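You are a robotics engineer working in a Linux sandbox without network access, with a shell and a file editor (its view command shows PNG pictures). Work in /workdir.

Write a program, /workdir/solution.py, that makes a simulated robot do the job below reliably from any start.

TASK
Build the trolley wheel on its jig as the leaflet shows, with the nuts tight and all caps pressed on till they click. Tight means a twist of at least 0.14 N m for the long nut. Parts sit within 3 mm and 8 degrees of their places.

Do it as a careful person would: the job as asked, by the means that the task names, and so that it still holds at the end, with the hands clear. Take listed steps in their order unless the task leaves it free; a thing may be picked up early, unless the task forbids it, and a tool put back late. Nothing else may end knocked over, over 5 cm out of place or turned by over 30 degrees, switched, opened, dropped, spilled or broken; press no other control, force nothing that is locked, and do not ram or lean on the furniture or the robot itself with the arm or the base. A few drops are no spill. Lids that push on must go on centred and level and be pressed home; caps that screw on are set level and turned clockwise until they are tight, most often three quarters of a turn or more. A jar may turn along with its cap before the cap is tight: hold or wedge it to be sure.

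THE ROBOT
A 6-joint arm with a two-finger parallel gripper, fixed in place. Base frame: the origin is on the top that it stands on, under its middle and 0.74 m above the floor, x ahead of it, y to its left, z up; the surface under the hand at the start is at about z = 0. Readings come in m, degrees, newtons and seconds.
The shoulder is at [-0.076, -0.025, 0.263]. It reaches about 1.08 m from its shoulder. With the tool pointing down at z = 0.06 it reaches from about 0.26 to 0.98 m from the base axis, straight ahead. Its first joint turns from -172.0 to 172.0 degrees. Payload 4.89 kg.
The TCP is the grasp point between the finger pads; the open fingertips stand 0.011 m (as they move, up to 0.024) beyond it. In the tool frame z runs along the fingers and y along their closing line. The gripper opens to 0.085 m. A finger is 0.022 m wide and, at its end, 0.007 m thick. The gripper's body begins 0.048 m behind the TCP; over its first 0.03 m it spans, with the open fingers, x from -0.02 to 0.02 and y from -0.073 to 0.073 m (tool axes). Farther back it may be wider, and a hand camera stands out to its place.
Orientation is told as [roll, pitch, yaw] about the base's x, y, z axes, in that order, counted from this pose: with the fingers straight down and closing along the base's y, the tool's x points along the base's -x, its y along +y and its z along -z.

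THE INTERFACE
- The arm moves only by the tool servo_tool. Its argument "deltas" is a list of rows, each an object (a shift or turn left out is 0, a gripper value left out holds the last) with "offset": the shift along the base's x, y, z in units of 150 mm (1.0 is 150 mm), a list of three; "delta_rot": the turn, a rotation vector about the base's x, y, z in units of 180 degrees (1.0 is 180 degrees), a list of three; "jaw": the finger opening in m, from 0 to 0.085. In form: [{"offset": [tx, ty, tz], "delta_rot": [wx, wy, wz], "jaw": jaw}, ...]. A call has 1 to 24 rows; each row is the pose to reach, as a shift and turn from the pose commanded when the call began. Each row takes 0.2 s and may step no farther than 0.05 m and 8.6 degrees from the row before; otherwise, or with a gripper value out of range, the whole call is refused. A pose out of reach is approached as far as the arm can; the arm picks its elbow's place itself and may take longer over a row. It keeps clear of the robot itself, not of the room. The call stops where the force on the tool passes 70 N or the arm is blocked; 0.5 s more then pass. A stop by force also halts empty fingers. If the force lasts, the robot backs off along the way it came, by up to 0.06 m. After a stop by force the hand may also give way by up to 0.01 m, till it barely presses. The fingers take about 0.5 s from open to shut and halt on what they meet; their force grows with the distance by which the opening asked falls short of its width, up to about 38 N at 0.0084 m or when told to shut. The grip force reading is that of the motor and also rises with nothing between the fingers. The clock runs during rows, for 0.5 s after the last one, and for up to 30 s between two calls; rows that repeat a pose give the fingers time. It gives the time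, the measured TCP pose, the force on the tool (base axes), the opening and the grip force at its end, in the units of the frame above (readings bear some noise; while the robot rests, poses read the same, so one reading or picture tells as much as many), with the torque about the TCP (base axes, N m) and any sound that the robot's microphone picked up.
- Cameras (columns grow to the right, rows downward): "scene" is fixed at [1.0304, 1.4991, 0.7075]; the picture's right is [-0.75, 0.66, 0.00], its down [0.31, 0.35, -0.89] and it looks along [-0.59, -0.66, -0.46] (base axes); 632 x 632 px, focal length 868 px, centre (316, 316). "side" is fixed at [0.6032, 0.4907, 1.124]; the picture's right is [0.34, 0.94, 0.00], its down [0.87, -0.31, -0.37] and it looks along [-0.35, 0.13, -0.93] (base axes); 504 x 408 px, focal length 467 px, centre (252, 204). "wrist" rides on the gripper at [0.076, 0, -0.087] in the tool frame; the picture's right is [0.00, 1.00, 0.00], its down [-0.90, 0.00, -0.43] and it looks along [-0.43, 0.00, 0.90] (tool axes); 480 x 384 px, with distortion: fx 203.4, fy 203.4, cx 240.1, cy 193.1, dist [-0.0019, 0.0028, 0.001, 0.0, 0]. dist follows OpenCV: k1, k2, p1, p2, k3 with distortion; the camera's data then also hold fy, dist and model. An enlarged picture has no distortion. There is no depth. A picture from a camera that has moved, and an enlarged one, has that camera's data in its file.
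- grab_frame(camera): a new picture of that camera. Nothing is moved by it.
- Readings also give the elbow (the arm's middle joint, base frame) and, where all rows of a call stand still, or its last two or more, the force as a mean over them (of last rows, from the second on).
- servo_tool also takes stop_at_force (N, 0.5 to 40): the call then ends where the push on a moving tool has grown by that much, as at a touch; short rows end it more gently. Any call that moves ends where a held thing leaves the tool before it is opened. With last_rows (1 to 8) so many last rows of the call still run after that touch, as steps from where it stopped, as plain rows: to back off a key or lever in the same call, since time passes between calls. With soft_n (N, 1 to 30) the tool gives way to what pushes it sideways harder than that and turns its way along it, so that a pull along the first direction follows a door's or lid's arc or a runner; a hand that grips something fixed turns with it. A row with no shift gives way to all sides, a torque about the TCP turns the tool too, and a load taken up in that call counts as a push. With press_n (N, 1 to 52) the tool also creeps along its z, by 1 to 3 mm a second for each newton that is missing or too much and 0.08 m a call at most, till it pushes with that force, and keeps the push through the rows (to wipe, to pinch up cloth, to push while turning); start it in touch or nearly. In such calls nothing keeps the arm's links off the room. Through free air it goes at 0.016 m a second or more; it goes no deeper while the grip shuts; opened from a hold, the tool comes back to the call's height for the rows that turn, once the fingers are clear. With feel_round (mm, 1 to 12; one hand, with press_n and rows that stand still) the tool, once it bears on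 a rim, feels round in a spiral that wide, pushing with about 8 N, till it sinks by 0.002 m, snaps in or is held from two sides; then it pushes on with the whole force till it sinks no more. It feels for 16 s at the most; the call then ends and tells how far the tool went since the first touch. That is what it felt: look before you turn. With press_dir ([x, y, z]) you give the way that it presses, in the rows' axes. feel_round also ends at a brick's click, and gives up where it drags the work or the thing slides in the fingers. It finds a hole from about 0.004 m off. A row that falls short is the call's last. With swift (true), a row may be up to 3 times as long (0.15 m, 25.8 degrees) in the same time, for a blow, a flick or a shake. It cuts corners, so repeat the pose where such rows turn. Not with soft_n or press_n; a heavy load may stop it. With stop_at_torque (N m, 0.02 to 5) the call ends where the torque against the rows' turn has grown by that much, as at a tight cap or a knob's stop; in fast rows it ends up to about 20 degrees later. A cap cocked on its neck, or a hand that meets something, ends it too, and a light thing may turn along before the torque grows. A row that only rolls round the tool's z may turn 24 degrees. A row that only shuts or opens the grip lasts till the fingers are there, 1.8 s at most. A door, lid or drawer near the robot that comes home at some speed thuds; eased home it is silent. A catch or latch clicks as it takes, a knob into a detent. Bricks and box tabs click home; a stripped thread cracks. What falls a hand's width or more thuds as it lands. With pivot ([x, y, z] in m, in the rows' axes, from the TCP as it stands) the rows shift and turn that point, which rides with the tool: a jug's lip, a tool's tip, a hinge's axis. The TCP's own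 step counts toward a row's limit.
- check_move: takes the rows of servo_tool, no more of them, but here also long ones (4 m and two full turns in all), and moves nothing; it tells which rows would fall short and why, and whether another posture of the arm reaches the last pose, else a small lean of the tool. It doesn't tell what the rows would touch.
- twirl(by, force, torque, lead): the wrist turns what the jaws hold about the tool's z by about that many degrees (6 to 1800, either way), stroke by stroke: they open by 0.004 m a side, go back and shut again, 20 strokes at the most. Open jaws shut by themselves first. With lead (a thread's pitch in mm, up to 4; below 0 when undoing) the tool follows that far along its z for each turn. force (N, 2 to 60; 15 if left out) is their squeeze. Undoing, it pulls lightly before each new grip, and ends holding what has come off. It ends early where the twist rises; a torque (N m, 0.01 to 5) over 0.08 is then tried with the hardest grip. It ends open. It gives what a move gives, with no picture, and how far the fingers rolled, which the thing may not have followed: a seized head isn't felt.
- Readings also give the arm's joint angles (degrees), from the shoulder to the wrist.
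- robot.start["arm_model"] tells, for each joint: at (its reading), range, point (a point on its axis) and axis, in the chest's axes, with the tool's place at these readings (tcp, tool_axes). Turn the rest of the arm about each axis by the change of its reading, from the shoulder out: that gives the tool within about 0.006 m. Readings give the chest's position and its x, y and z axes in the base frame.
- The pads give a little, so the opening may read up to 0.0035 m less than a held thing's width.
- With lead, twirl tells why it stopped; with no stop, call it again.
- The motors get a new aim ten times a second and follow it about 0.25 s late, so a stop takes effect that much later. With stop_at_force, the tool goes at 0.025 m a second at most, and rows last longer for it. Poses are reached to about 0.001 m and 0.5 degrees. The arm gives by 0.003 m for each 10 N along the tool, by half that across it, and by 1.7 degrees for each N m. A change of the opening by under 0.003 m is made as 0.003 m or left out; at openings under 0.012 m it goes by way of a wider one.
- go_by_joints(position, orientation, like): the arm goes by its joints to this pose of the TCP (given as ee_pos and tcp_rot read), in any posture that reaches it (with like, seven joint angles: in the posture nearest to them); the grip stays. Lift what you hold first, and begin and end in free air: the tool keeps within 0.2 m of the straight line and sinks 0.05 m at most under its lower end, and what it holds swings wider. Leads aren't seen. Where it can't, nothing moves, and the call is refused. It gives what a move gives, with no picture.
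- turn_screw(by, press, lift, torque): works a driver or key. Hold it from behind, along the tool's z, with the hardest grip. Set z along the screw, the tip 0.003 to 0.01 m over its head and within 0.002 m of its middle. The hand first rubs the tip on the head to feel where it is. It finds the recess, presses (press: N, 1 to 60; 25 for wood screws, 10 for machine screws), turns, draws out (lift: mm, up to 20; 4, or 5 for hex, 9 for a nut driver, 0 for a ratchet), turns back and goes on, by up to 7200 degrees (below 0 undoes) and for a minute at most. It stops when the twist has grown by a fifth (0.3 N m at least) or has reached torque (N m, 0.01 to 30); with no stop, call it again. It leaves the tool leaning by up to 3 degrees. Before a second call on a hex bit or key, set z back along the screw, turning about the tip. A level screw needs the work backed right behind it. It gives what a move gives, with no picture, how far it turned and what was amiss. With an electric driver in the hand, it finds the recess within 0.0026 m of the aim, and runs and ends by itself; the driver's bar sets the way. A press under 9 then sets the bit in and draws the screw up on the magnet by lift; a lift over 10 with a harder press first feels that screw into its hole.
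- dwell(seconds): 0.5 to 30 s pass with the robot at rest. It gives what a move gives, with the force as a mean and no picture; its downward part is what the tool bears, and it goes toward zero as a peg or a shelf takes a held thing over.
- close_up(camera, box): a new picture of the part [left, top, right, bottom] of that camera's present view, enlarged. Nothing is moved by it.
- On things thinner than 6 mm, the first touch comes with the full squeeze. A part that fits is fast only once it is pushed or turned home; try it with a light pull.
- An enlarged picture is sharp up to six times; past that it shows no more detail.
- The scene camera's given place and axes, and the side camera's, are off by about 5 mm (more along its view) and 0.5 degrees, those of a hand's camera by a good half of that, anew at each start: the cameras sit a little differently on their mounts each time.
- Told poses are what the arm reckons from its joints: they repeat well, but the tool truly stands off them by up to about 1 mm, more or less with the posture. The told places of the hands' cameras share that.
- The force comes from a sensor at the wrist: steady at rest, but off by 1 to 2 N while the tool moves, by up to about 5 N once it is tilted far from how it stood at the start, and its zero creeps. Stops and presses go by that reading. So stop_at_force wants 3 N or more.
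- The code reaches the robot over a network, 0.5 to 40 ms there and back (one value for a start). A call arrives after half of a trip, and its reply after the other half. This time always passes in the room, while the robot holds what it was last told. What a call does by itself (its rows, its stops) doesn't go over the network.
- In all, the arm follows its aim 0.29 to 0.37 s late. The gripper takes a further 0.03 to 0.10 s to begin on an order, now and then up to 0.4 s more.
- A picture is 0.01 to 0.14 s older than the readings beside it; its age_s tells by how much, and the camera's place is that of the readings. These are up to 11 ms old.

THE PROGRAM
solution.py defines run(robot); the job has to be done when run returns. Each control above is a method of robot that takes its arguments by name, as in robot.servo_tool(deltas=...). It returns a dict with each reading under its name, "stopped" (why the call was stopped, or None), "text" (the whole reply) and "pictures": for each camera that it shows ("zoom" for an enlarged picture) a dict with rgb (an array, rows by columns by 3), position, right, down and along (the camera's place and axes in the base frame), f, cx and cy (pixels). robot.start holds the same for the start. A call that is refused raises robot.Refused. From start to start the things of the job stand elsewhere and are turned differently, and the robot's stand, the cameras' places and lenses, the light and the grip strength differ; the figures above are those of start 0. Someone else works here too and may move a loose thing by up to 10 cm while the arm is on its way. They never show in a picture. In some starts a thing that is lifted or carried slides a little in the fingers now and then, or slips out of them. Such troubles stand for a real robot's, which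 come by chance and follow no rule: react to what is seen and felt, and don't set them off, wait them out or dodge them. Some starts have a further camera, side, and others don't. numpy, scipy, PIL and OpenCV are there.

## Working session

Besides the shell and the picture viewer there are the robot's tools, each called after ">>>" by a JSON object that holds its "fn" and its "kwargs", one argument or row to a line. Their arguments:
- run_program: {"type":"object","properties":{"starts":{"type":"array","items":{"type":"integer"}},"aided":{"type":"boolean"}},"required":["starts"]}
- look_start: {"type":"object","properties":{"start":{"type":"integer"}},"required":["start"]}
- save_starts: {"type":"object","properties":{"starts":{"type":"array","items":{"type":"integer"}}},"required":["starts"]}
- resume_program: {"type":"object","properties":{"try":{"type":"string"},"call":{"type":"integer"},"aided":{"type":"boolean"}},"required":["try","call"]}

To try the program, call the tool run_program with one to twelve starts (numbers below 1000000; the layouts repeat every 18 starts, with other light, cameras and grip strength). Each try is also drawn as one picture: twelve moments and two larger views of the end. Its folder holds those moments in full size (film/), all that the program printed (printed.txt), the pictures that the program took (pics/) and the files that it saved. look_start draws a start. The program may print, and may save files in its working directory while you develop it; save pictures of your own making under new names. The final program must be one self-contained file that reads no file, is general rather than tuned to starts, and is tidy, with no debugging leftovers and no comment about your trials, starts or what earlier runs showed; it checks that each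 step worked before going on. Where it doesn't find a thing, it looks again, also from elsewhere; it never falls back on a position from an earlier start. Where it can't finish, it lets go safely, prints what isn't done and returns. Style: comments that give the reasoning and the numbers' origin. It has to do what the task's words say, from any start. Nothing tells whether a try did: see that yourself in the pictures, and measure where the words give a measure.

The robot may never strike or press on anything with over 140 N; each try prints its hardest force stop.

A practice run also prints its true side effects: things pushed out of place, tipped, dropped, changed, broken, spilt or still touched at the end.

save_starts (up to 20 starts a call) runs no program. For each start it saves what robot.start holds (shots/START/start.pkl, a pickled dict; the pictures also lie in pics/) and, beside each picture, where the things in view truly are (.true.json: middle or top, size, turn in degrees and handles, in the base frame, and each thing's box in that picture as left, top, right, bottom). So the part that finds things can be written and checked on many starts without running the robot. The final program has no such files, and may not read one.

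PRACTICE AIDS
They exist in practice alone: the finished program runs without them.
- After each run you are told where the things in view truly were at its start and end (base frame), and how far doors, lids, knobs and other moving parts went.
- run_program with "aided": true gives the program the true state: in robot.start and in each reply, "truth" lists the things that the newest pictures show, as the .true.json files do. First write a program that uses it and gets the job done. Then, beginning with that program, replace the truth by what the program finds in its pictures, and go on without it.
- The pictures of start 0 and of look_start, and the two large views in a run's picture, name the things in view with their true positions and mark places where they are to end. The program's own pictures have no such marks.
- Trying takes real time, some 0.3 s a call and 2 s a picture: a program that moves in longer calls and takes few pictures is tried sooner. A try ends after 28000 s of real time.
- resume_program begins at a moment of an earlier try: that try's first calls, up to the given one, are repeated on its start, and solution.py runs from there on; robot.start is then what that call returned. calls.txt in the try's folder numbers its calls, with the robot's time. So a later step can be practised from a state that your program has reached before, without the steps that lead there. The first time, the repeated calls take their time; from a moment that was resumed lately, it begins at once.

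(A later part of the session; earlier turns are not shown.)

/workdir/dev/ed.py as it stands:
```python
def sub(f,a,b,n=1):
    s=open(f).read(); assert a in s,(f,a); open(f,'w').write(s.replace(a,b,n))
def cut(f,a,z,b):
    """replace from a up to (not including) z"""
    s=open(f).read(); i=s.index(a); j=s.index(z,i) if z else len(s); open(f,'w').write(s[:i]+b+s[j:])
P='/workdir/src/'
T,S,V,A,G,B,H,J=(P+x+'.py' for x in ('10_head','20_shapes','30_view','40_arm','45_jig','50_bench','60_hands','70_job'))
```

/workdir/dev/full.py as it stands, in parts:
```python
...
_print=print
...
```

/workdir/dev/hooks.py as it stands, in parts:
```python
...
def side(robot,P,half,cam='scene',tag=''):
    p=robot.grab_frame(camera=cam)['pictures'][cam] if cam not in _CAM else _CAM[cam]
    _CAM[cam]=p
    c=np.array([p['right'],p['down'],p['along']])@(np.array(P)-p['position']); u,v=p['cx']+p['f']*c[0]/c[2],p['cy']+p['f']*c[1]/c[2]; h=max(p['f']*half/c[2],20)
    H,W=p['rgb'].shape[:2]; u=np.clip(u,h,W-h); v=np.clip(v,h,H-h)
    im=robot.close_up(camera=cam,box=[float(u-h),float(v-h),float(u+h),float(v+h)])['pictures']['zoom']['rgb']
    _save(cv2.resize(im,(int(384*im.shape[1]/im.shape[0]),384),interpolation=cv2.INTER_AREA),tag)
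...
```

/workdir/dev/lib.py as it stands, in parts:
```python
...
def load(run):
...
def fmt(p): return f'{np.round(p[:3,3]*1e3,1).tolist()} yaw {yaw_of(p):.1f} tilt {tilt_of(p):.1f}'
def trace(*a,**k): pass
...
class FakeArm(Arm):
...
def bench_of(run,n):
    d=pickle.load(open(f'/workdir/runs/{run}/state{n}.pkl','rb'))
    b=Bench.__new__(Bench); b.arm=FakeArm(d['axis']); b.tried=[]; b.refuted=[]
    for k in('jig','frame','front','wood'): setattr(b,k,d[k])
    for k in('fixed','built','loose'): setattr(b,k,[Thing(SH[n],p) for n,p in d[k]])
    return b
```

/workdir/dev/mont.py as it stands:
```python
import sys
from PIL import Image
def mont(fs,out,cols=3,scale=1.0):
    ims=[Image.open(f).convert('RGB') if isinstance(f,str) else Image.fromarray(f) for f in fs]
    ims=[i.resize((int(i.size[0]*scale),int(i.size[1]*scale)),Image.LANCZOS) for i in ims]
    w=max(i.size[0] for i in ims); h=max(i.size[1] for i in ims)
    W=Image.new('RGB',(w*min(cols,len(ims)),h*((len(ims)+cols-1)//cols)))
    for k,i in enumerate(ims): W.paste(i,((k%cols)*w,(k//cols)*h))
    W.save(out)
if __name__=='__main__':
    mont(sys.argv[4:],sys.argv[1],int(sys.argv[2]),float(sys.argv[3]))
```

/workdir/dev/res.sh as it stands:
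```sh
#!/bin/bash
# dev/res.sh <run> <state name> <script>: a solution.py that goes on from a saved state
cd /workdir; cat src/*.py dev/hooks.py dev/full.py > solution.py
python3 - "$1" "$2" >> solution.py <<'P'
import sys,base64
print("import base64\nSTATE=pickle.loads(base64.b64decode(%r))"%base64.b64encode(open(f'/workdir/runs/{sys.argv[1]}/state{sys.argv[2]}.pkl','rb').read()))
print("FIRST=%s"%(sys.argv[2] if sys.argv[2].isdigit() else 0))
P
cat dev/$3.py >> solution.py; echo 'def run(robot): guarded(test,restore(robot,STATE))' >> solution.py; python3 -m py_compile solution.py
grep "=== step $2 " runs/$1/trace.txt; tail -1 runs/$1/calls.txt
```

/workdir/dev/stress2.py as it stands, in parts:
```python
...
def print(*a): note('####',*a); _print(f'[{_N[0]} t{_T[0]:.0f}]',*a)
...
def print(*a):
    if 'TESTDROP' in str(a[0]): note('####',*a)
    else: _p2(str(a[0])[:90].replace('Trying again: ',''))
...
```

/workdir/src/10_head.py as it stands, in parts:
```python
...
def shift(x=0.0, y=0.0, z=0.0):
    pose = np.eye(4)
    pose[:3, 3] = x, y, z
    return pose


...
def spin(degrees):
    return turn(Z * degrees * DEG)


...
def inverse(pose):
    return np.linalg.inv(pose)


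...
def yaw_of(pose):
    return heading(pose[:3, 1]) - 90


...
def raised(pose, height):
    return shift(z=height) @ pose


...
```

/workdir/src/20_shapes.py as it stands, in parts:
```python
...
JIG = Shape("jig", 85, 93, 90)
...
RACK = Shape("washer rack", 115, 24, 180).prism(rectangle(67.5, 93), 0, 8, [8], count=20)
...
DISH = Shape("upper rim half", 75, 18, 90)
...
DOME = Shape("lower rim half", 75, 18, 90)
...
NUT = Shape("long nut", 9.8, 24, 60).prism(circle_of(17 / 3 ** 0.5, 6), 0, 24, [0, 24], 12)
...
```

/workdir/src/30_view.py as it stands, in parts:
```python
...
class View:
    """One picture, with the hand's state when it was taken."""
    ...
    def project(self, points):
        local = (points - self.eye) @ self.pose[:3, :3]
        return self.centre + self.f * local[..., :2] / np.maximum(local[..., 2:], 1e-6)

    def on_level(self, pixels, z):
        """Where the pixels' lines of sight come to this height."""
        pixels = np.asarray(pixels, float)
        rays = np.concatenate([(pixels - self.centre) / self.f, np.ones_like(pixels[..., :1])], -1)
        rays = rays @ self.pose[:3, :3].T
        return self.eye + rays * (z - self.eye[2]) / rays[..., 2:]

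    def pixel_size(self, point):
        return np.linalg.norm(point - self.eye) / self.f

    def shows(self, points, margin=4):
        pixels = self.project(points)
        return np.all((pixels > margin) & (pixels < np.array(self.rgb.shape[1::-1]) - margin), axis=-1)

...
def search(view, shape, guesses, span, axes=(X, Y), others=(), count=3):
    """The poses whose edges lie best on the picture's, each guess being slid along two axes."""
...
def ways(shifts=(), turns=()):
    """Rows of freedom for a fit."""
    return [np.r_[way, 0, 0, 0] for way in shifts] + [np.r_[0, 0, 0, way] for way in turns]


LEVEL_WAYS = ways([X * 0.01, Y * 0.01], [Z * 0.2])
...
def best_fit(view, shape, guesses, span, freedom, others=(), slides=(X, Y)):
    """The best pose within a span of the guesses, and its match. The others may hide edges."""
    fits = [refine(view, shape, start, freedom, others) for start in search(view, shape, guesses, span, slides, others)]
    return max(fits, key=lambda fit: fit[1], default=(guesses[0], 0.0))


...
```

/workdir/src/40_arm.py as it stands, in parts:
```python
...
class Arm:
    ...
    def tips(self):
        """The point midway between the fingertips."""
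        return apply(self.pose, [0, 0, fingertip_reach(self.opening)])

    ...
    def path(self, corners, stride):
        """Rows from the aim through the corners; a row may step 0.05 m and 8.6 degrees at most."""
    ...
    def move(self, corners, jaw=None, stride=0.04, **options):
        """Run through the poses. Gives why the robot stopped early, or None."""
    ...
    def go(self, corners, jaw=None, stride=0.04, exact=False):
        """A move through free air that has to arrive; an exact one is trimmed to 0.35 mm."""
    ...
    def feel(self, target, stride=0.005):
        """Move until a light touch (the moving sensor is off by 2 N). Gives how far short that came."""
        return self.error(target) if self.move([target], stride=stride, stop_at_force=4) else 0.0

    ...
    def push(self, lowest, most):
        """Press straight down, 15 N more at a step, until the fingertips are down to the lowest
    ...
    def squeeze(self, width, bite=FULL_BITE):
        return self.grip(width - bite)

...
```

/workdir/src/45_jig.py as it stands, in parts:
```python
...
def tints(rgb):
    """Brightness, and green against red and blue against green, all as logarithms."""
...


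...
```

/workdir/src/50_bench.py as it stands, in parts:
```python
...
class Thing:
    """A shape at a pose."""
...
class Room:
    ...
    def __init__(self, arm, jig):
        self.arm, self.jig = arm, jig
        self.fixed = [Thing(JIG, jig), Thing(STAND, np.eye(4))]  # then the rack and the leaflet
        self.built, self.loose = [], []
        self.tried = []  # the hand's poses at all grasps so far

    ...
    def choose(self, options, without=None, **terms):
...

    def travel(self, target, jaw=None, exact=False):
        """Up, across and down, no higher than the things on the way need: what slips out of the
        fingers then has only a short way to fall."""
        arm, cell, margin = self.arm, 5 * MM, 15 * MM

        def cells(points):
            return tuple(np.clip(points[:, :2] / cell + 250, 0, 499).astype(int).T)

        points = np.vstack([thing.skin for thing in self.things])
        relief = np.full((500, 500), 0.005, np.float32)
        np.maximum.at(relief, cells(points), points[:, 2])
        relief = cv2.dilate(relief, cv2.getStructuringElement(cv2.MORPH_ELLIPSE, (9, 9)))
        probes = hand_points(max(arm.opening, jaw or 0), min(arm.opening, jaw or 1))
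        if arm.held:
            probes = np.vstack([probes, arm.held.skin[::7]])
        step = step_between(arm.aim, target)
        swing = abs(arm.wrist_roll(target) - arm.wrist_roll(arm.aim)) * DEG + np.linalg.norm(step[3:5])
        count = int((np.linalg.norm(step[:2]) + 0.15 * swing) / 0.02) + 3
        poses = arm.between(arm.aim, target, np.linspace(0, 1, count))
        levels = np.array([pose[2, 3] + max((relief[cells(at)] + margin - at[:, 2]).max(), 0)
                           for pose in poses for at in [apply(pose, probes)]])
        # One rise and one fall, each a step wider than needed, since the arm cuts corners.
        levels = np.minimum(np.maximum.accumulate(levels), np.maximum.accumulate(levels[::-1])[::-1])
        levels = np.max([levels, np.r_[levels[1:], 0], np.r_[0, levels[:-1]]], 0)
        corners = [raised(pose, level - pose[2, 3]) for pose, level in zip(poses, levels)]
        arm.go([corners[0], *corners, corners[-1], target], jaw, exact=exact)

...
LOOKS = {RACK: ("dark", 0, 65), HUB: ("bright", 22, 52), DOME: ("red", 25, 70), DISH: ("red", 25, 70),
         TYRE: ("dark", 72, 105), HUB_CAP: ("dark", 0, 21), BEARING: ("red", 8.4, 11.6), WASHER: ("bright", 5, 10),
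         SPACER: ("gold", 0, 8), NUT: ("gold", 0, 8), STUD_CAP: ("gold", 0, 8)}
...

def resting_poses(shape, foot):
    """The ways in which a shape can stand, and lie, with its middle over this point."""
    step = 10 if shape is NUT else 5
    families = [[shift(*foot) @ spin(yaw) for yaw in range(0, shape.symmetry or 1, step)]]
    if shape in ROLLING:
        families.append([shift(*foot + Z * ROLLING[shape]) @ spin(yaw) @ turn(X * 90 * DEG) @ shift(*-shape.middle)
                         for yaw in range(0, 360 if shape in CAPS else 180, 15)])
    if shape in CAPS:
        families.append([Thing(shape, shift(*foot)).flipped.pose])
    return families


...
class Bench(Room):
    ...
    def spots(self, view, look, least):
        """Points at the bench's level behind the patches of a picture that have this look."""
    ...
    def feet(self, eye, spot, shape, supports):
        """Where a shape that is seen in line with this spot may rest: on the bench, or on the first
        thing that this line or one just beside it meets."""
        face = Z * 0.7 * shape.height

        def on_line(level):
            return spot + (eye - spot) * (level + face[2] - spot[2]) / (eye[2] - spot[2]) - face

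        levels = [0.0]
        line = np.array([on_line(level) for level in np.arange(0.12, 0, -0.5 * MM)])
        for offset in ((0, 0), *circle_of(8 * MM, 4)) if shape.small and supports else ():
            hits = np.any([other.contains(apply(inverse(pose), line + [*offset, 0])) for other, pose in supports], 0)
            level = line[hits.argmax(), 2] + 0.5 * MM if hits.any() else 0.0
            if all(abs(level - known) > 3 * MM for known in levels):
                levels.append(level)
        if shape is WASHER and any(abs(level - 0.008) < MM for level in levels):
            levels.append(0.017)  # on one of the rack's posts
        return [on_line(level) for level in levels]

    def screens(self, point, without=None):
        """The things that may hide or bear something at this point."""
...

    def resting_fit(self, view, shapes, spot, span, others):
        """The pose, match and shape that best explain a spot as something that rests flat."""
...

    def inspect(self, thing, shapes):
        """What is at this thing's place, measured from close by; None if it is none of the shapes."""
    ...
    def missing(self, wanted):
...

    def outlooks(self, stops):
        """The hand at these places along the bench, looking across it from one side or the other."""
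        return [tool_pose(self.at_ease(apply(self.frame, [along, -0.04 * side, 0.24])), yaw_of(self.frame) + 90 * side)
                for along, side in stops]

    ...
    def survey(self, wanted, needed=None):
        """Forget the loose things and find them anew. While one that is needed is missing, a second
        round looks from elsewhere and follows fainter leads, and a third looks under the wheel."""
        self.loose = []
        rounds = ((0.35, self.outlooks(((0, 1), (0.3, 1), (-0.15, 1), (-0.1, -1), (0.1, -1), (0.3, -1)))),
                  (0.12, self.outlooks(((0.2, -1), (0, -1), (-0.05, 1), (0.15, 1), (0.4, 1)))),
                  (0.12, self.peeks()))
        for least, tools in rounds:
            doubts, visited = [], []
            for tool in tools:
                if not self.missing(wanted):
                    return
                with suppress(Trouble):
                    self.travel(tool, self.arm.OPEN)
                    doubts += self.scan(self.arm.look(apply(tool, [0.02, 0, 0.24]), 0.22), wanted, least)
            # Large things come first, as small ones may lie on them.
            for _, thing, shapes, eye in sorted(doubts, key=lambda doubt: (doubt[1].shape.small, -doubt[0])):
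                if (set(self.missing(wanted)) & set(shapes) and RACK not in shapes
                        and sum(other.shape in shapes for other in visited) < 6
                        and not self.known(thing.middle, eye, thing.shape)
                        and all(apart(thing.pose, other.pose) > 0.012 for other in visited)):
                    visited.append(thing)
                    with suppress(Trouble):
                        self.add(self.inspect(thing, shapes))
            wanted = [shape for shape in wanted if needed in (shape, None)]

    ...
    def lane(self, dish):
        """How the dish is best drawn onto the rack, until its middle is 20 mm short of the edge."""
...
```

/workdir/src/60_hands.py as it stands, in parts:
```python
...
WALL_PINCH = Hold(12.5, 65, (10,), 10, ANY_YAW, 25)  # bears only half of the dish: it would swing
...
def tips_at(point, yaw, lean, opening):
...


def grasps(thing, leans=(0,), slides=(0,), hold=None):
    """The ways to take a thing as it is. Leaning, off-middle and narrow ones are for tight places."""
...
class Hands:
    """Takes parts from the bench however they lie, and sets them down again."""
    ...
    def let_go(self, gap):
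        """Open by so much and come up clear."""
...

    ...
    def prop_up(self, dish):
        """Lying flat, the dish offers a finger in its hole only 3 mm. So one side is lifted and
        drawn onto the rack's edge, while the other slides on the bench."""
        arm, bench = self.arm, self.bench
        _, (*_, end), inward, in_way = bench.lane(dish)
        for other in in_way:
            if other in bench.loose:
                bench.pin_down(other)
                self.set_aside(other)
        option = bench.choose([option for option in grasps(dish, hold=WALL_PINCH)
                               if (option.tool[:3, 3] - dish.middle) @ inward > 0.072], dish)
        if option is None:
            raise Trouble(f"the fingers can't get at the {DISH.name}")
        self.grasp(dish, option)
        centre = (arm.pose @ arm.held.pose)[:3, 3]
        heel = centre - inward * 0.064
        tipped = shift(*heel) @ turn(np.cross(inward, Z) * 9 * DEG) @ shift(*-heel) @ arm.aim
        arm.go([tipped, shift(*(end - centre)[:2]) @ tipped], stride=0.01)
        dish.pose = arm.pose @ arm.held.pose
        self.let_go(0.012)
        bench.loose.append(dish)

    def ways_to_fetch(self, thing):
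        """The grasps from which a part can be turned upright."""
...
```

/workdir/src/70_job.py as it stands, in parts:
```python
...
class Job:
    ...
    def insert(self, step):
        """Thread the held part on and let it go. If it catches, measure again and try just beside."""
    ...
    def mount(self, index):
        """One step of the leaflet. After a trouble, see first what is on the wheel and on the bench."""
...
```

View /workdir/tmp/a.png

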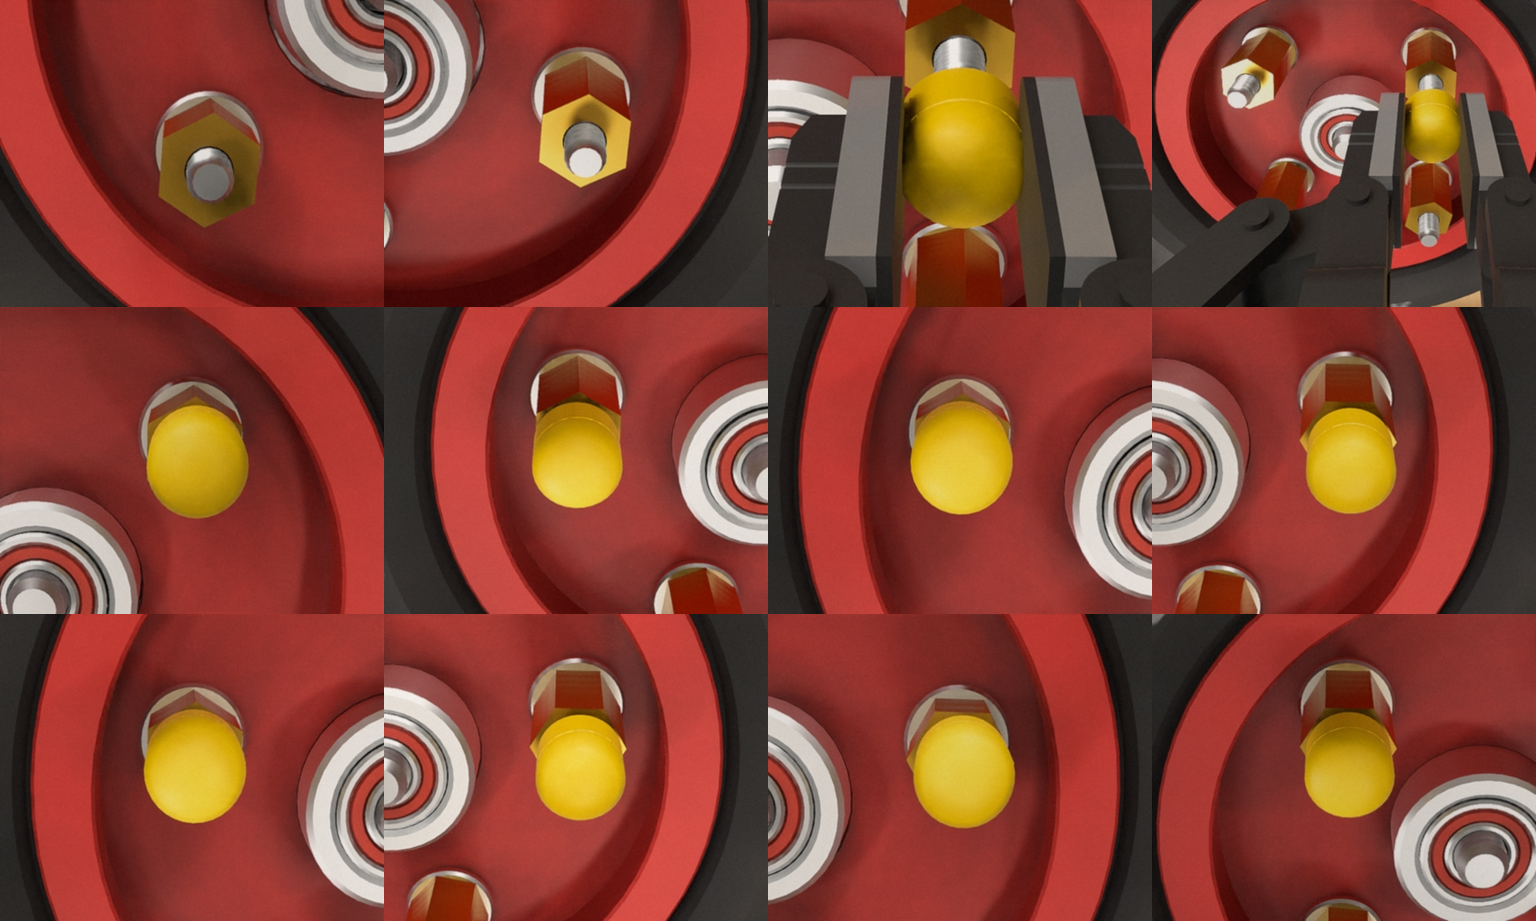

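```bash
cd /workdir && for c in "049_start43 115.6" "042_start19 115.0" "042_start25 115.3" "042_start20 102.5"; do set -- $c; echo "== $c"; sed -n '/=== step 15/,$p' runs/$1/trace.txt | grep -B5 "press touch $2" | cut -c1-150; n=$(sed -n '/=== step 15/,$p' runs/$1/trace.txt | grep -B5 "press touch $2" | grep "\] on " | sed 's/.*\[\([0-9]*\)\] on.*/\1/'); grep "^\[$((n+2))\]" runs/$1/moves.txt | cut -c1-170 | head -14| sed 's/r=.*F=/F=/;s/jaw=None//'; done; grep -h "heard" runs/04*/trace.txt | sed 's/[0-9.]\+/N/g' | sort | uniq -c | sort -rn | head
```

```text
== 049_start43 115.6
  [295] wheel hub [199.3, 501.3, 45.5] yaw 44.8 tilt 0.0 m=0.95  t=116
   insert stud cap short 2.1 err [-0.3  0.7  0. ] [-0.5  0.5  2. ] [ 0.  -0.6  0.5]
  [296] on stud cap [230.3, 470.1, 98.7] yaw 44.8 tilt 0.4 m=0.93  t=116
   on: colour 1.00 depth 1.2 off 0.8
   heard snap
   press touch 115.6 level 114.4 
[298] 2397.9 #1320 servo n=6 [] jaw=0.0 p=[230.6, 470.0, 153.9] F=[-0.3, 0.2, 0.8] M=[-0.03, -0.04, 0.02] w=0.0 
[298] 2399.5 #1321 servo n=4 ['stop_at_force']  p=[230.6, 470.1, 139.7] F=[0.2, 0.1, 0.7] M=[-0.03, 0.03, -0.01] w=0.0 stopped in row 4: the f
[298] 2400.7 #1322 servo n=3 []  p=[230.9, 470.4, 138.9] F=[-2.0, -3.2, 14.3] M=[-0.12, 0.08, -0.01] w=0.0 
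[298] 2401.9 #1323 servo n=3 []  p=[230.9, 470.4, 138.7] F=[-2.0, -4.9, 28.3] M=[-0.17, 0.14, -0.02] w=0.0 
[298] 2403.2 #1324 servo n=3 []  p=[230.9, 470.4, 138.6] F=[-2.5, -6.3, 43.4] M=[-0.23, 0.14, 0.0] w=0.0 
[298] 2404.4 #1325 servo n=3 []  p=[231.0, 470.5, 138.5] F=[-4.2, -9.1, 56.1] M=[-0.26, 0.17, -0.02] w=0.0 
[298] 2405.6 #1326 servo n=3 []  p=[230.0, 470.0, 164.7] F=[-0.1, 0.7, 0.1] M=[-0.12, -0.01, -0.02] w=0.0 
== 042_start19 115.0
  [296] wheel hub [199.9, 500.5, 45.5] yaw 44.8 tilt 0.0 m=0.95  t=129
   insert stud cap short 1.9 err [-0.   0.7  0. ] [ 0.5 -0.4  1.9] [-0.8 -0.3  1. ]
  [297] on stud cap [168.7, 469.0, 98.9] yaw 44.8 tilt 0.2 m=0.92  t=129
   on: colour 1.00 depth 0.7 off 0.2
   heard snap
   press touch 115.0 level 114.1 
[299] 2491.5 #1404 servo n=6 [] jaw=0.0 p=[169.0, 468.7, 154.1] F=[-0.9, -0.5, -0.3] M=[0.11, -0.1, 0.0] w=0.0 
[299] 2492.8 #1405 servo n=3 [] jaw=0.0 p=[169.0, 468.8, 154.2] F=[-0.6, -0.8, 0.0] M=[0.16, -0.09, -0.01] w=0.0 
[299] 2494.0 #1406 servo n=3 [] jaw=0.0 p=[168.9, 469.1, 154.3] F=[-0.5, -0.5, -0.1] M=[0.1, -0.06, -0.01] w=0.0 
[299] 2495.7 #1407 servo n=5 ['stop_at_force']  p=[168.8, 469.5, 139.1] F=[-0.2, -0.3, -0.1] M=[0.07, -0.01, 0.0] w=0.0 stopped in row 5: the
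[299] 2497.0 #1408 servo n=3 []  p=[169.1, 469.5, 138.6] F=[-2.2, -3.6, 12.2] M=[0.02, -0.04, 0.0] w=0.0 
[299] 2498.2 #1409 servo n=3 []  p=[169.1, 469.5, 138.3] F=[-2.9, -5.6, 28.1] M=[-0.03, -0.03, 0.01] w=0.0 
[299] 2499.5 #1410 servo n=3 []  p=[169.1, 469.5, 138.2] F=[-3.4, -7.6, 43.5] M=[-0.08, -0.01, 0.01] w=0.0 
[299] 2500.7 #1411 servo n=3 []  p=[169.1, 469.6, 138.2] F=[-4.6, -10.5, 56.7] M=[-0.18, 0.05, 0.0] w=0.0 
[299] 2502.0 #1412 servo n=3 []  p=[168.1, 468.7, 164.2] F=[-0.4, 0.2, -0.8] M=[0.0, -0.03, -0.03] w=0.0 
== 042_start25 115.3
  [498] wheel hub [198.5, 500.7, 45.5] yaw 45.2 tilt 0.0 m=0.89  t=322
   insert stud cap short 1.8 err [-0.5  0.   0. ] [ 0.2 -0.3  1.7] [-0.5 -0.4  1.5]
  [499] on stud cap [229.9, 469.6, 99.2] yaw 45.2 tilt 0.5 m=0.97  t=322
   on: colour 1.00 depth 0.2 off 0.3
   heard snap
   press touch 115.3 level 114.2 
[501] 3336.8 #2013 servo n=6 [] jaw=0.0 p=[230.1, 469.5, 154.3] F=[-0.7, -0.2, 0.3] M=[0.04, -0.12, 0.01] w=0.0 
[501] 3338.3 #2014 servo n=4 ['stop_at_force']  p=[229.8, 469.6, 139.4] F=[-0.8, -0.4, 0.1] M=[0.07, -0.13, 0.01] w=0.0 stopped in row 4: the
[501] 3339.5 #2015 servo n=3 []  p=[230.0, 469.9, 138.7] F=[-2.2, -3.2, 14.0] M=[0.0, -0.05, 0.01] w=0.0 
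[501] 3340.7 #2016 servo n=3 []  p=[230.0, 469.8, 138.6] F=[-2.8, -4.9, 28.6] M=[-0.05, -0.03, 0.02] w=0.0 
[501] 3341.9 #2017 servo n=3 []  p=[230.1, 469.8, 138.4] F=[-7.0, -6.3, 44.1] M=[-0.12, 0.02, 0.03] w=0.0 
[501] 3343.1 #2018 servo n=3 []  p=[230.1, 469.9, 138.3] F=[-4.9, -9.2, 56.0] M=[-0.14, 0.06, 0.02] w=0.0 
[501] 3344.3 #2019 servo n=3 []  p=[230.1, 469.7, 164.9] F=[-0.7, -0.1, 0.0] M=[0.04, -0.12, -0.01] w=0.0 
== 042_start20 102.5
  [460] wheel hub [500.0, -99.9, 45.5] yaw 43.4 tilt 0.0 m=0.84  t=279
   insert hub cap short 1.4 err [0.  0.3 0. ] [ 0.1 -0.3  1.4] [0.8 0.9 1. ]
  [461] on hub cap [500.5, -100.2, 79.0] yaw 43.4 tilt 0.5 m=0.91  t=280
   on: colour 0.82 depth 0.9 off 0.5
   heard snap
   press touch 102.5 level 101.5 
[463] 3464.5 #1955 servo n=6 [] jaw=0.0 p=[500.3, -100.5, 141.0] F=[0.9, 0.8, 0.3] M=[-0.12, 0.1, 0.0] w=0.0 
[463] 3466.1 #1956 servo n=4 ['stop_at_force']  p=[500.4, -100.2, 126.6] F=[0.7, 0.3, -0.3] M=[-0.03, 0.08, 0.0] w=0.0 stopped in row 4: the
[463] 3467.4 #1957 servo n=3 []  p=[500.6, -100.2, 125.8] F=[-2.7, 2.1, 14.6] M=[0.0, 0.21, 0.0] w=0.0 
[463] 3468.7 #1958 servo n=3 []  p=[500.5, -100.2, 125.7] F=[-4.3, 2.6, 29.1] M=[0.03, 0.22, -0.01] w=0.0 
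[463] 3470.0 #1959 servo n=3 []  p=[500.5, -100.2, 125.6] F=[-7.9, 4.5, 45.5] M=[0.09, 0.36, -0.01] w=0.0 
[463] 3471.3 #1960 servo n=3 []  p=[500.5, -100.2, 125.6] F=[-9.6, 4.9, 61.1] M=[0.11, 0.39, -0.01] w=0.0 
[463] 3472.6 #1961 servo n=3 []  p=[500.3, -100.3, 150.9] F=[0.8, 0.7, 0.1] M=[-0.09, 0.1, 0.0] w=0.0 
    144    heard snap
      3    heard thud
```

```bash
cd /workdir && awk 'NR>=1181 && NR<=1214 {printf "%s %s(%.1f) ", $1,$4,$2-p} {p=$2}' runs/057_start75/calls.txt; echo; awk 'NR>=1419 && NR<=1452 {printf "%s %s(%.1f) ", $1,$4,$2-p} {p=$2}' runs/057_start77/calls.txt; echo; python3 - <<'E'
import glob,re
# pushes needed per cap, and the level after each
for f in sorted(glob.glob('/workdir/runs/049_*')):
    T=open(f+'/trace.txt').read().split('\n'); M=open(f+'/moves.txt').read().split('\n'); out=[]
    for i,l in enumerate(T):
        m=re.match(r'\s+\[(\d+)\] on stud cap',l)
        if m and any('press touch' in x for x in T[i:i+4]):
            rows=[x for x in M if x.startswith(f'[{int(m[1])+2}] ')]
            k=next(j for j,x in enumerate(rows) if 'stop_at_force' in x); s=[]
            for x in rows[k:k+5]:
                z=float(re.search(r'p=\[.*?, .*?, (.*?)\]',x)[1]); F=float(re.search(r'F=\[.*?, .*?, (.*?)\]',x)[1])
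                if z>142: break
                s.append(f'{z-24.1:.1f}@{F:.0f}')
            out.append(' '.join(s))
    print(f[-2:],' | '.join(out))
E
awk '{printf "%s:%s:%s ", $1,$2,substr($4,1,2)} NR>640{exit}' runs/057_start84/calls.txt | tr ' ' '\n' | sed -n '480,640p' | awk -F: '{s=s ($3=="se"?"s":$3=="cl"?"C":"k")} NR%40==1{s=s "\n" $1 "@" $2 " "} END{print s}'
```

```text
1181 check_move(0.1) 1182 servo_tool(4.1) 1183 close_up(0.0) 1184 close_up(0.0) 1185 servo_tool(1.0) 1186 servo_tool(1.2) 1187 servo_tool(1.3) 1188 servo_tool(1.2) 1189 servo_tool(1.3) 1190 servo_tool(2.1) 1191 servo_tool(1.1) 1192 servo_tool(1.2) 1193 check_move(0.2) 1194 servo_tool(2.4) 1195 close_up(0.1) 1196 check_move(0.0) 1197 servo_tool(5.2) 1198 close_up(0.1) 1199 check_move(0.5) 1200 servo_tool(2.5) 1201 servo_tool(1.2) 1202 servo_tool(1.7) 1203 servo_tool(1.2) 1204 servo_tool(1.3) 1205 servo_tool(1.2) 1206 servo_tool(1.3) 1207 servo_tool(1.2) 1208 servo_tool(1.1) 1209 servo_tool(1.2) 1210 check_move(0.2) 1211 servo_tool(2.8) 1212 close_up(0.0) 1213 check_move(0.1) 1214 servo_tool(5.4) 
1419 close_up(0.1) 1420 close_up(0.1) 1421 servo_tool(1.1) 1422 servo_tool(1.2) 1423 servo_tool(1.2) 1424 servo_tool(1.3) 1425 servo_tool(2.0) 1426 servo_tool(1.1) 1427 servo_tool(1.3) 1428 check_move(0.1) 1429 servo_tool(2.5) 1430 close_up(0.0) 1431 check_move(0.0) 1432 servo_tool(5.5) 1433 servo_tool(1.2) 1434 close_up(0.0) 1435 check_move(0.6) 1436 servo_tool(2.5) 1437 servo_tool(1.2) 1438 servo_tool(1.3) 1439 servo_tool(1.2) 1440 servo_tool(1.2) 1441 servo_tool(1.6) 1442 servo_tool(1.2) 1443 servo_tool(1.3) 1444 servo_tool(1.2) 1445 servo_tool(1.2) 1446 servo_tool(1.3) 1447 servo_tool(1.0) 1448 servo_tool(1.3) 1449 check_move(0.1) 1450 servo_tool(2.9) 1451 close_up(0.0) 1452 check_move(0.1) 
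33 115.8@2 115.5@15 114.3@27 | 115.9@2 115.5@15 114.4@29 | 116.0@2 115.6@16 114.4@29 | 115.7@2 114.5@13
34 116.1@1 114.6@12 | 116.0@0 115.7@14 114.6@28 | 116.1@1 115.6@14 114.4@25 | 116.0@1 115.6@14 114.5@27
35 116.0@1 115.5@13 114.6@26 | 116.2@1 114.8@12 | 116.2@2 115.8@14 114.4@25 | 116.1@1 115.7@14 114.6@26
36 115.7@1 115.3@14 114.0@28 | 115.4@2 115.0@16 113.8@30 | 115.4@1 115.0@14 114.0@27 | 115.4@2 115.1@15 114.0@29
37 
38 116.2@3 115.8@16 114.7@30 | 116.3@2 115.9@17 114.6@31 | 116.2@3 115.7@16 114.5@29 | 116.2@3 115.6@16 114.6@29
39 116.1@1 115.7@14 114.7@27 | 116.0@1 115.6@16 114.5@30 | 116.2@0 115.8@14 114.7@28 | 116.0@1 115.5@15 114.8@29
40 115.7@1 115.3@14 114.3@26 | 115.6@1 115.1@14 114.4@28 | 115.8@1 115.4@14 114.0@26 | 115.6@1 115.3@15 114.3@28
41 116.0@2 114.4@13 | 115.6@2 115.3@15 114.1@30 | 115.8@1 115.5@15 114.2@27 | 115.8@1 115.3@15 114.4@27
42 115.9@2 115.5@16 114.4@28 | 115.9@2 115.5@15 114.5@29 | 115.9@2 115.5@14 114.5@28 | 115.9@2 115.5@15 114.5@29
43 116.2@1 115.8@14 114.7@26 | 116.1@1 115.7@16 114.8@30 | 116.1@2 115.7@15 114.7@28 | 115.6@1 114.8@14 114.6@28 114.5@43 114.4@56
44 116.3@1 116.0@13 114.7@26 | 116.1@0 115.7@15 114.7@29 | 116.2@2 115.0@13 | 116.2@1 115.8@14 114.7@26
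s
480@623.5 sssssssCksCsssskssCksCksCsssssCksCssssss
520@681.2 ssksCksCCksCksCksCssssssssssksCksCksCsss
560@740.3 sssCksssksCksCsCCCCCCCCCCCCCCsCCCCCCCCss
600@791.0 CCssCCsCCCsCCksCkssCksCCksCkssCksCssssss
640@859.8 
```

```bash
cd /workdir && ls dev | tr '\n' ' '; grep -l "r72" dev/*.py; ls runs/057_start84/pics | grep png | head -24 | tr '\n' ' '; ls runs/051_start72/*.pkl; cat dev/stress2.py
```

```text
base0.py big.py brink.py cal0.py col0.py drops.py ed.py exp1.py exp10.py exp11.py exp12.py exp13.py exp14.py exp15.py exp16.py exp17.py exp18.py exp19.py exp2.py exp20.py exp3.py exp4.py exp5.py exp6.py exp7.py exp8.py exp9.py final.sh ftest.py full.py goon.py hooks.py hooks2.py jig0.py lib.py lint.py meas0.py meas1.py meas2.py meas3.py mk.sh mont.py orth0.py orth1.py orth2.py r72.py rect0.py res.sh resid.py slips.py st.sh stress.py stress2.py stress_tail.py t.py upto.py v.py wash.py wtest.py x_common.py 000_scene.png 000_side.png 000_wrist.png 001_wrist.png 003_scene.png 006_zoom.png 008_zoom.png 011_zoom.png 013_zoom.png 015_zoom.png 018_zoom.png 022_zoom.png 024_zoom.png 027_zoom.png 029_zoom.png 030_zoom.png 033_zoom.png 034_zoom.png 035_zoom.png 036_zoom.png 037_zoom.png 039_zoom.png 040_zoom.png 041_zoom.png runs/051_start72/state4.pkl
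_run=run; _mount=Job.mount; _call=Arm.call; _CALLS=[0]; _T=[0]; _JOB=[None]
class _Counting:
    def __init__(s,r): s._r=r
    def __getattr__(s,n):
        v=getattr(s._r,n)
        if n in('start','Refused') or not callable(v): return v
        def f(**k):
            _CALLS[0]+=1; r=v(**k)
            if n=='check_move' and 'would fall short' in r:
                with open('moves.txt','a') as o: o.write(f'[{_N[0]}] check {r["text"][:300]}\n')
            return r
        return f
def _c(self,control,**k):
    r=_call(self,control,**k); _T[0]=r['clock']
    with open('moves.txt','a') as f: f.write(f"[{_N[0]}] {r['clock']:.1f} #{_CALLS[0]} {control[:5]} n={len(k.get('deltas',()))} {[x for x in k if x!='deltas']} jaw={k.get('deltas',[{}])[0].get('jaw')} p={np.round(np.array(r['ee_pos'])*1e3,1).tolist()} r={r['tcp_rot']} F={r['wrist_force']} M={r['moment']} w={r['grip_width']} {(r.get('stopped') or '')[:60]}\n")
    if r.get('stopped') and 'stop_at_force' not in k: note('   !!',control,r['stopped'][:150])
    if r.get('heard'): note('   heard',r['heard'])
    return r
Arm.call=_c
_SH={s.name:s for s in (JIG,RACK,STAND,LEAFLET,*HOLDS)}
def _dump(job,name):
    b=job.bench; pk=lambda L:[(t.shape.name,t.pose) for t in L]
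    pickle.dump(dict(mount=job.arm.mount,jig=b.jig,frame=b.frame,front=b.front,wood=b.wood,fixed=pk(b.fixed),built=pk(b.built),loose=pk(b.loose),wheel=job.wheel,axis=job.arm.axis),open(name,'wb'))
def restore(robot,d):
    if 'arm_model' not in robot.start: robot.start['arm_model']={'point':[list(d['axis']-robot.start['chest position'][:2])]}
    arm=Arm(_Counting(robot)); arm.mount=d['mount']; b=Bench.__new__(Bench); b.arm=arm; b.tried=[]; b.refuted=[]
    for k in('jig','frame','front','wood'): setattr(b,k,d[k])
    for k in('fixed','built','loose'): setattr(b,k,[Thing(_SH[n],p) for n,p in d[k]])
    job=Job.__new__(Job); job.arm,job.bench,job.hands,job.wheel=arm,b,Hands(b),d['wheel']; _JOB[0]=job
    return job
def _m(self,i):
    _JOB[0]=self; _dump(self,f'state{i}.pkl')
    note(f'=== step {i} {STEPS[i][0].name} clock {_T[0]:.0f} call {_CALLS[0]}'); _mount(self,i)
Job.mount=_m
_print=print
def print(*a): note('####',*a); _print(f'[{_N[0]} t{_T[0]:.0f}]',*a)
def guarded(f,*a):
    import traceback
    try: f(*a); print('finished')
    except Exception: note(traceback.format_exc()); print(traceback.format_exc()[-260:])
    if _JOB[0]: _dump(_JOB[0],'state_end.pkl')
def run(robot): guarded(_run,_Counting(robot))
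_rng=[None]; _insert=Job.insert; _LEFT={HUB:0,DOME:2,TYRE:1,DISH:2}
def _ins(self,step):
    if _rng[0] is None: _rng[0]=np.random.default_rng(int(abs(self.bench.jig[0,3])*1e9)%100000)
    sh=step[0]; arm=self.arm
    if not _LEFT.get(sh) or tilt_of(arm.held.pose)<155: return _insert(self,step)
    _LEFT[sh]-=1; r=_rng[0].uniform(0.008,0.1); a=_rng[0].uniform(0,360)
    part=arm.aim@arm.held.pose
    tool=shift(*apply(self.bench.jig@spin(a),[r,0,LEVELS[sh].above*MM+0.006]))@aligning(part[:3,2],Z)@shift(*-part[:3,3])@arm.aim
    tool=next(t for y in (0,40,-40,80,-80) for c in [(tool@arm.held.pose)[:3,3]] for t in [shift(*c)@spin(y)@shift(*-c)@tool] if abs(arm.wrist_roll(t))<150)
    self.bench.travel(tool); arm.grip(arm.opening+0.012); arm.held=None; arm.call('dwell',seconds=1.5)
    raise Trouble('TESTDROP %s r=%.0f'%(sh.name,r*1e3))
Job.insert=_ins
STEPS=[STEPS[i] for i in (0,4,5,6)]+STEPS[1:4]+STEPS[7:]
def _build(self):
    while self.done<4: self.mount(self.done); self.done+=1
Job.build=_build
_p2=print
def print(*a):
    if 'TESTDROP' in str(a[0]): note('####',*a)
    else: _p2(str(a[0])[:90].replace('Trying again: ',''))
_ROW=[0]
def print(*a):
    if 'TESTDROP' in str(a[0]): note('####',*a); _ROW[0]=0
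    else:
        _p2(str(a[0])[:70].replace('Trying again: ','')); _ROW[0]+=1
        if _ROW[0]==4: _ROW[0]=9; raise Trouble('abort')
```

```bash
cd /workdir/dev && cat > rebuild.py <<'E'
# the calibration and jig of a tidy run, from its pictures
from lib import *
import json,os,re
C=np.eye(4); C[:3,3]=0.076,0,-0.087; C[:3,:3]=Rotation.from_matrix(np.c_[[0,1,0],[-.9,0,-.43],[-.43,0,.9]]).as_matrix()
class Run:
    def __init__(s,run):
        s.R=f'/workdir/runs/{run}'; s.ns=sorted(int(os.path.basename(f).split('_')[0]) for f in glob.glob(s.R+'/pics/*_zoom.png')); s.mount=np.zeros(6)
    def view(s,n):
        f=f'{s.R}/pics/{n:03d}_zoom.json'; d=json.load(open(f)); d['rgb']=cv2.imread(f[:-4]+'png')[...,::-1].copy()
        v=View(d,np.eye(4),0.085,s.mount); v.tool=v.told@inverse(C); return v
    def calibrate(s,xy):
        it=iter(s.ns[2:10]); a=FakeArm(np.array([-0.076,-0.025])); a.go=lambda *x,**k:None; a.look=lambda *x:s.view(next(it))
        p,m=best_fit(s.view(s.ns[1]),JIG,[shift(*xy)@spin(y) for y in range(0,90,5)],0.02,ways(np.eye(3)*0.01,[Z*0.1]))
        s.jig=calibrate(a,shift(z=-p[2,3])@p); s.mount=a.mount; return s.jig
E
cat > r84.py <<'E'
from rebuild import *
r=Run('057_start84'); print(fmt(r.calibrate((0.1,0.5))),r.mount)
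pickle.dump((r.jig,r.mount),open('/workdir/tmp/cal84.pkl','wb'))
P=np.array([0.179,0.739,0.017])
for n in r.ns:
    if 560<n<1000:
        v=r.view(n); u=v.project(P[None])[0]
        if np.linalg.norm(u-[240,192])<60 and 0.08<v.pixel_size(P)*192<0.16: print(n,u.round(),v.eye.round(3),round(v.pixel_size(P)*192,3))
E
python3 r84.py; ls ../runs/05[356]_start66/*.pkl
```

```text
[100.4, 500.4, 0.0] yaw 45.1 tilt 0.0 [-0.    -0.001  0.004  0.002 -0.002  0.003]
729 [238. 196.] [0.216 0.801 0.323] 0.136
730 [244. 191.] [0.216 0.801 0.323] 0.134
731 [243. 196.] [0.216 0.801 0.323] 0.136
732 [243. 202.] [0.216 0.801 0.323] 0.137
733 [249. 191.] [0.216 0.801 0.323] 0.134
926 [239. 196.] [0.215 0.801 0.324] 0.136
927 [239. 201.] [0.215 0.801 0.324] 0.137
928 [245. 190.] [0.215 0.801 0.324] 0.134
929 [245. 196.] [0.215 0.801 0.324] 0.136
930 [244. 201.] [0.215 0.801 0.324] 0.137
../runs/055_start66/log.pkl
../runs/055_start66/state0.pkl
../runs/055_start66/state1.pkl
../runs/055_start66/state2.pkl
../runs/055_start66/state3.pkl
../runs/055_start66/state_end.pkl
../runs/056_start66/log.pkl
../runs/056_start66/state0.pkl
../runs/056_start66/state1.pkl
../runs/056_start66/state2.pkl
../runs/056_start66/state3.pkl
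../runs/056_start66/state_end.pkl
```

```bash
cd /workdir/dev && cat > r84.py <<'E'
from rebuild import *
r=Run('057_start84'); r.jig,r.mount=pickle.load(open('/workdir/tmp/cal84.pkl','rb'))
b=bench_of('056_start66',3); b.loose=[]; print([ (t.shape.name,fmt(t.pose)) for t in b.fixed[:3:2]+b.built])
P=np.array([0.179,0.739,0.017])
v=r.view(729); print('scan',[(fmt(p),round(m,2),s.name) for p,m,s in [b.resting_fit(v,[DOME,DISH],v.on_level(np.array([240,192.]),0.015),0.027,b.screens(P))]])
c=[n for n in r.ns if 735<n<925 for v in [r.view(n)] if v.eye[2]<0.315 and np.linalg.norm((v.eye-P)[:2])<0.2 and v.shows(P[None],60)[0]]
print(c)
def trace(tag,views,shape,pose,match,*a,**k): print('  ',tag,shape.name,fmt(pose),round(match,2))
import lib; lib.trace=trace
for i,j in zip(c[::2],c[1::2]):
    b.views_of=lambda *a,**k:[r.view(i),r.view(j)]
    f=b.inspect(Thing(DISH,shift(0.177,0.737,0)),[DOME,DISH]); print(i,j,f and fmt(f.pose))
E
timeout 400 python3 r84.py
```

```text
[('jig', '[100.4, 499.8, 0.0] yaw 44.8 tilt 0.0'), ('washer rack', '[195.2, 699.5, 0.0] yaw 89.8 tilt 0.0'), ('hub', '[100.4, 499.8, 45.5] yaw 44.8 tilt 0.0'), ('lower rim half', '[100.4, 499.8, 48.0] yaw 44.8 tilt 0.0'), ('tyre', '[100.4, 499.8, 41.0] yaw 44.8 tilt 0.0')]
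scan [('[180.1, 741.0, 0.0] yaw 45.0 tilt 0.0', 0.51, 'lower rim half')]
[874]
```

```bash
cd /workdir/dev && cat > r84b.py <<'E'
from rebuild import *
r=Run('057_start84'); r.jig,r.mount=pickle.load(open('/workdir/tmp/cal84.pkl','rb'))
P=np.array([0.179,0.739,0.017]); last=None
for n in r.ns:
    if 700<n<925:
        v=r.view(n)
        if last is None or np.linalg.norm(v.eye-last)>0.003: print(n,v.eye.round(2),v.on_level(np.array([240,192.]),0.015).round(2)[:2],round(v.pixel_size(P)*192,2))
        last=v.eye
E
python3 r84b.py
```

```text
706 [0.07 0.5  0.33] [0.11 0.5 ] 0.16
709 [0.11 0.6  0.33] [0.1  0.47] 0.13
712 [0.22 0.5  0.32] [0.15 0.5 ] 0.28
728 [0.22 0.8  0.32] [0.15 0.8 ] 0.23
739 [0.22 0.37 0.32] [0.15 0.37] 0.35
744 [-0.02  0.4   0.32] [0.06 0.4 ] 0.36
748 [-0.02  0.6   0.32] [0.06 0.6 ] 0.28
751 [-0.02  0.8   0.32] [0.05 0.8 ] 0.27
755 [0.14 0.51 0.3 ] [0.07 0.5 ] 0.16
758 [0.01 0.47 0.3 ] [0.07 0.5 ] 0.18
762 [0.03 0.72 0.26] [0.07 0.53] 0.11
766 [0.04 0.59 0.3 ] [0.07 0.53] 0.13
769 [0.03 0.56 0.3 ] [0.12 0.52] 0.14
772 [0.18 0.71 0.25] [0.13 0.53] 0.09
776 [0.11 0.38 0.3 ] [0.13 0.47] 0.17
779 [0.19 0.29 0.26] [0.13 0.47] 0.2
783 [-0.02  0.7   0.32] [0.06 0.7 ] 0.27
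786 [-0.02  0.5   0.32] [0.05 0.5 ] 0.31
790 [0.22 0.45 0.32] [0.15 0.45] 0.31
793 [0.22 0.65 0.32] [0.15 0.65] 0.23
796 [0.21 0.85 0.32] [0.14 0.85] 0.24
800 [0.15 0.45 0.3 ] [0.13 0.46] 0.17
803 [0.06 0.38 0.3 ] [0.12 0.46] 0.17
807 [0.06 0.51 0.3 ] [0.13 0.5 ] 0.16
810 [0.19 0.47 0.3 ] [0.13 0.5 ] 0.16
813 [0.01 0.44 0.3 ] [0.07 0.51] 0.17
816 [-0.12  0.51  0.26] [0.07 0.51] 0.17
819 [0.03 0.37 0.3 ] [0.07 0.46] 0.18
823 [0.09 0.45 0.3 ] [0.07 0.46] 0.17
828 [0.19 0.25 0.18] [0.14 0.4 ] 0.37
832 [0.33 0.37 0.18] [0.2  0.45] 0.31
836 [0.33 0.64 0.18] [0.2  0.56] 0.18
842 [0.01 0.75 0.18] [0.06 0.6 ] 0.17
846 [-0.13  0.63  0.18] [0.   0.56] 0.27
850 [-0.13  0.37  0.18] [0.   0.44] 0.37
856 [0.03 0.74 0.3 ] [0.07 0.66] 0.12
859 [0.01 0.61 0.3 ] [0.07 0.65] 0.15
863 [0.19 0.54 0.3 ] [0.21 0.54] 0.14
867 [0.25 0.45 0.3 ] [0.22 0.54] 0.15
870 [0.21 0.62 0.3 ] [0.18 0.62] 0.13
874 [0.12 0.59 0.3 ] [0.18 0.62] 0.12
878 [0.1  0.43 0.3 ] [0.   0.41] 0.16
881 [0.   0.39 0.3 ] [0.   0.41] 0.2
885 [-0.01  0.52  0.31] [-0.01  0.54] 0.17
888 [0.06 0.6  0.3 ] [-0.01  0.54] 0.12
891 [0.19 0.34 0.3 ] [0.12 0.36] 0.18
894 [0.08 0.31 0.3 ] [0.12 0.36] 0.22
897 [0.11 0.48 0.31] [0.1  0.51] 0.14
903 [0.11 0.48 0.33] [0.1  0.51] 0.17
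906 [0.01 0.46 0.33] [0.13 0.51] 0.16
909 [0.22 0.5  0.32] [0.15 0.5 ] 0.28
```

```bash
cd /workdir/dev && python3 - <<'E'
from ed import *
sub(B,"""            levels.append(0.017)  # on one of the rack's posts
""","""            levels.append(0.017)  # on one of the rack's posts
        if not shape.small and any(other is RACK for other, _ in supports):
            levels.append(0.008)
""")
sub(B,"""        self.loose = []
        rounds =""","""        self.loose, stock = [], wanted
        rounds =""")
sub(B,"""            # Large things come first, as small ones may lie on them.
""","""            doubts += self.recount(stock)
            # Large things come first, as small ones may lie on them.
""")
sub(B,"""    def outlooks(self, stops):""","""    def recount(self, stock):
        \"\"\"With too many of a shape and too few of one that looks alike, some have been mistaken.
        They are all forgotten, and given as unexplained spots.\"\"\"
        found = [thing.shape for thing in self.loose]
        suspects = [thing for thing in self.loose if found.count(thing.shape) > stock.count(thing.shape)
                    and set(alike(thing.shape)) & set(self.missing(stock))]
        self.loose = [thing for thing in self.loose if thing not in suspects]
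        return [(1, thing, alike(thing.shape), thing.middle + Z * 0.2) for thing in suspects]

    def outlooks(self, stops):""")
sub(B,"""def resting_poses(shape, foot):""","""def alike(shape):
    return [other for other in LOOKS if LOOKS[other] == LOOKS[shape]]


def resting_poses(shape, foot):""")
sub(H,"""        drawn onto the rack's edge, while the other slides on the bench.\"\"\"
        arm, bench = self.arm, self.bench
""","""        drawn onto the rack's edge, while the other slides on the bench. From the top of the rack
        it is just slid there, by any side.\"\"\"
        arm, bench, on_rack = self.arm, self.bench, dish.pose[2, 3] > 0.0055
""")
sub(H,"if (option.tool[:3, 3] - dish.middle) @ inward > 0.072], dish)","if on_rack or (option.tool[:3, 3] - dish.middle) @ inward > 0.072], dish)")
sub(H,"""        arm.go([tipped, shift(*(end - centre)[:2]) @ tipped], stride=0.01)
""","""        lifted = raised(arm.aim, 0.002) if on_rack else tipped
        arm.go([lifted, shift(*(end - centre)[:2]) @ lifted], stride=0.01)
""")
E
cat > r84c.py <<'E'
from rebuild import *
r=Run('057_start84'); r.jig,r.mount=pickle.load(open('/workdir/tmp/cal84.pkl','rb'))
d=pickle.load(open('/workdir/runs/056_start66/state3.pkl','rb'))
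ch=r.jig@inverse(d['jig']); d['mount']=r.mount; d['jig']=r.jig; d['wheel']=ch@d['wheel']; d['built']=[(n,ch@p) for n,p in d['built']]; d['loose']=[]
d['built'].insert(1,('bearing',raised(r.jig,0.0778)))
col=tints(r.view(30).rgb).reshape(-1,3); d['wood']=np.median(col[col[:,2]<np.median(col[:,2])+0.05],0)
p,m=max((best_fit(r.view(n),RACK,[d['fixed'][2][1]],0.005,LEVEL_WAYS) for n in r.ns[11:20]),key=lambda f:f[1]); print(fmt(p),m)
d['fixed'][0]=('jig',r.jig); d['fixed'][2]=('washer rack',p)
s=pickle.load(open('/workdir/shots/84/start.pkl','rb')); d['axis']=np.array(s["arm_model"]["point"][0][:2])+s["chest position"][:2]; print(d['axis'])
pickle.dump(d,open('/workdir/runs/057_start84/state6.pkl','wb'))
cl=[l.split() for l in open(r.R+'/calls.txt') if 'close_up' in l]; print(cl[r.ns.index(706)],cl[r.ns.index(706)-1])
b=bench_of('057_start84',6); P=np.array([0.179,0.739,0.017])
v=r.view(729); p,m,s=b.resting_fit(v,[DOME,DISH],v.on_level(np.array([240,192.]),0.015),0.027,b.screens(P)); print(fmt(p),m,s.name)
t=Thing(s,p); b.loose=[t]; h=Hands(b); print(b.choose(h.ways_to_fetch(t),t)); print(b.lane(t)[0],b.lane(t)[1][-1]); o=b.choose(grasps(t,hold=WALL_PINCH),t); print(o.cost,fmt(o.tool))
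t.shape=DOME; print([(x[1].shape.name) for x in b.recount([DISH,NUT])],b.loose)
E
python3 r84c.py
```

```text
[195.3, 704.0, 0.0] yaw -269.8 tilt 0.0 1.0
[ 0.06 -0.  ]
['652', '874.8', 's', 'close_up'] ['645', '865.6', 's', 'close_up']
[179.6, 740.0, 8.0] yaw 45.0 tilt 0.0 0.9975000023841858 upper rim half
None
0.053731991379393176 [0.195 0.791 0.   ]
4.166666666666667 [106.9, 759.4, 40.1] yaw 75.0 tilt 155.0
['lower rim half'] []
```

```bash
cd /workdir && cat > dev/exp21.py <<'E'
def test(job):
    arm=job.arm; st=arm.robot.start
    if st['clock']<2000: return job.mount(6)
    _print('start heard:',st.get('heard'),'|',st['text'][:200].replace('\n',' '))
    def say(t): _print(t,'z %.1f'%(arm.tips[2]*1e3),arm.force,'w %.1f'%(arm.opening*1e3),arm.heard); arm.heard=''
    say('touch'); top=arm.tips; yaw=yaw_of(arm.pose)
    arm.push(0.1116,60); say('pushed')
    arm.go([tips_at(top+Z*0.03,yaw,0,0)],stride=0.02)
    g=tips_at(np.r_[top[:2],0.103],yaw,0,0.017)
    arm.go([raised(g,0.03)],0.03,exact=True); arm.feel(g); arm.squeeze(0.017); say('gripped')
    for k in range(5):
        arm.move([raised(arm.aim,0.0012)]*3); say('pull')
    side(arm.robot,top,0.04)
    job.hands.let_go(0.01)
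E
dev/res.sh 057_start84 6 exp21 2>/dev/null
```

```text
2507 5417.3 s servo_tool
```

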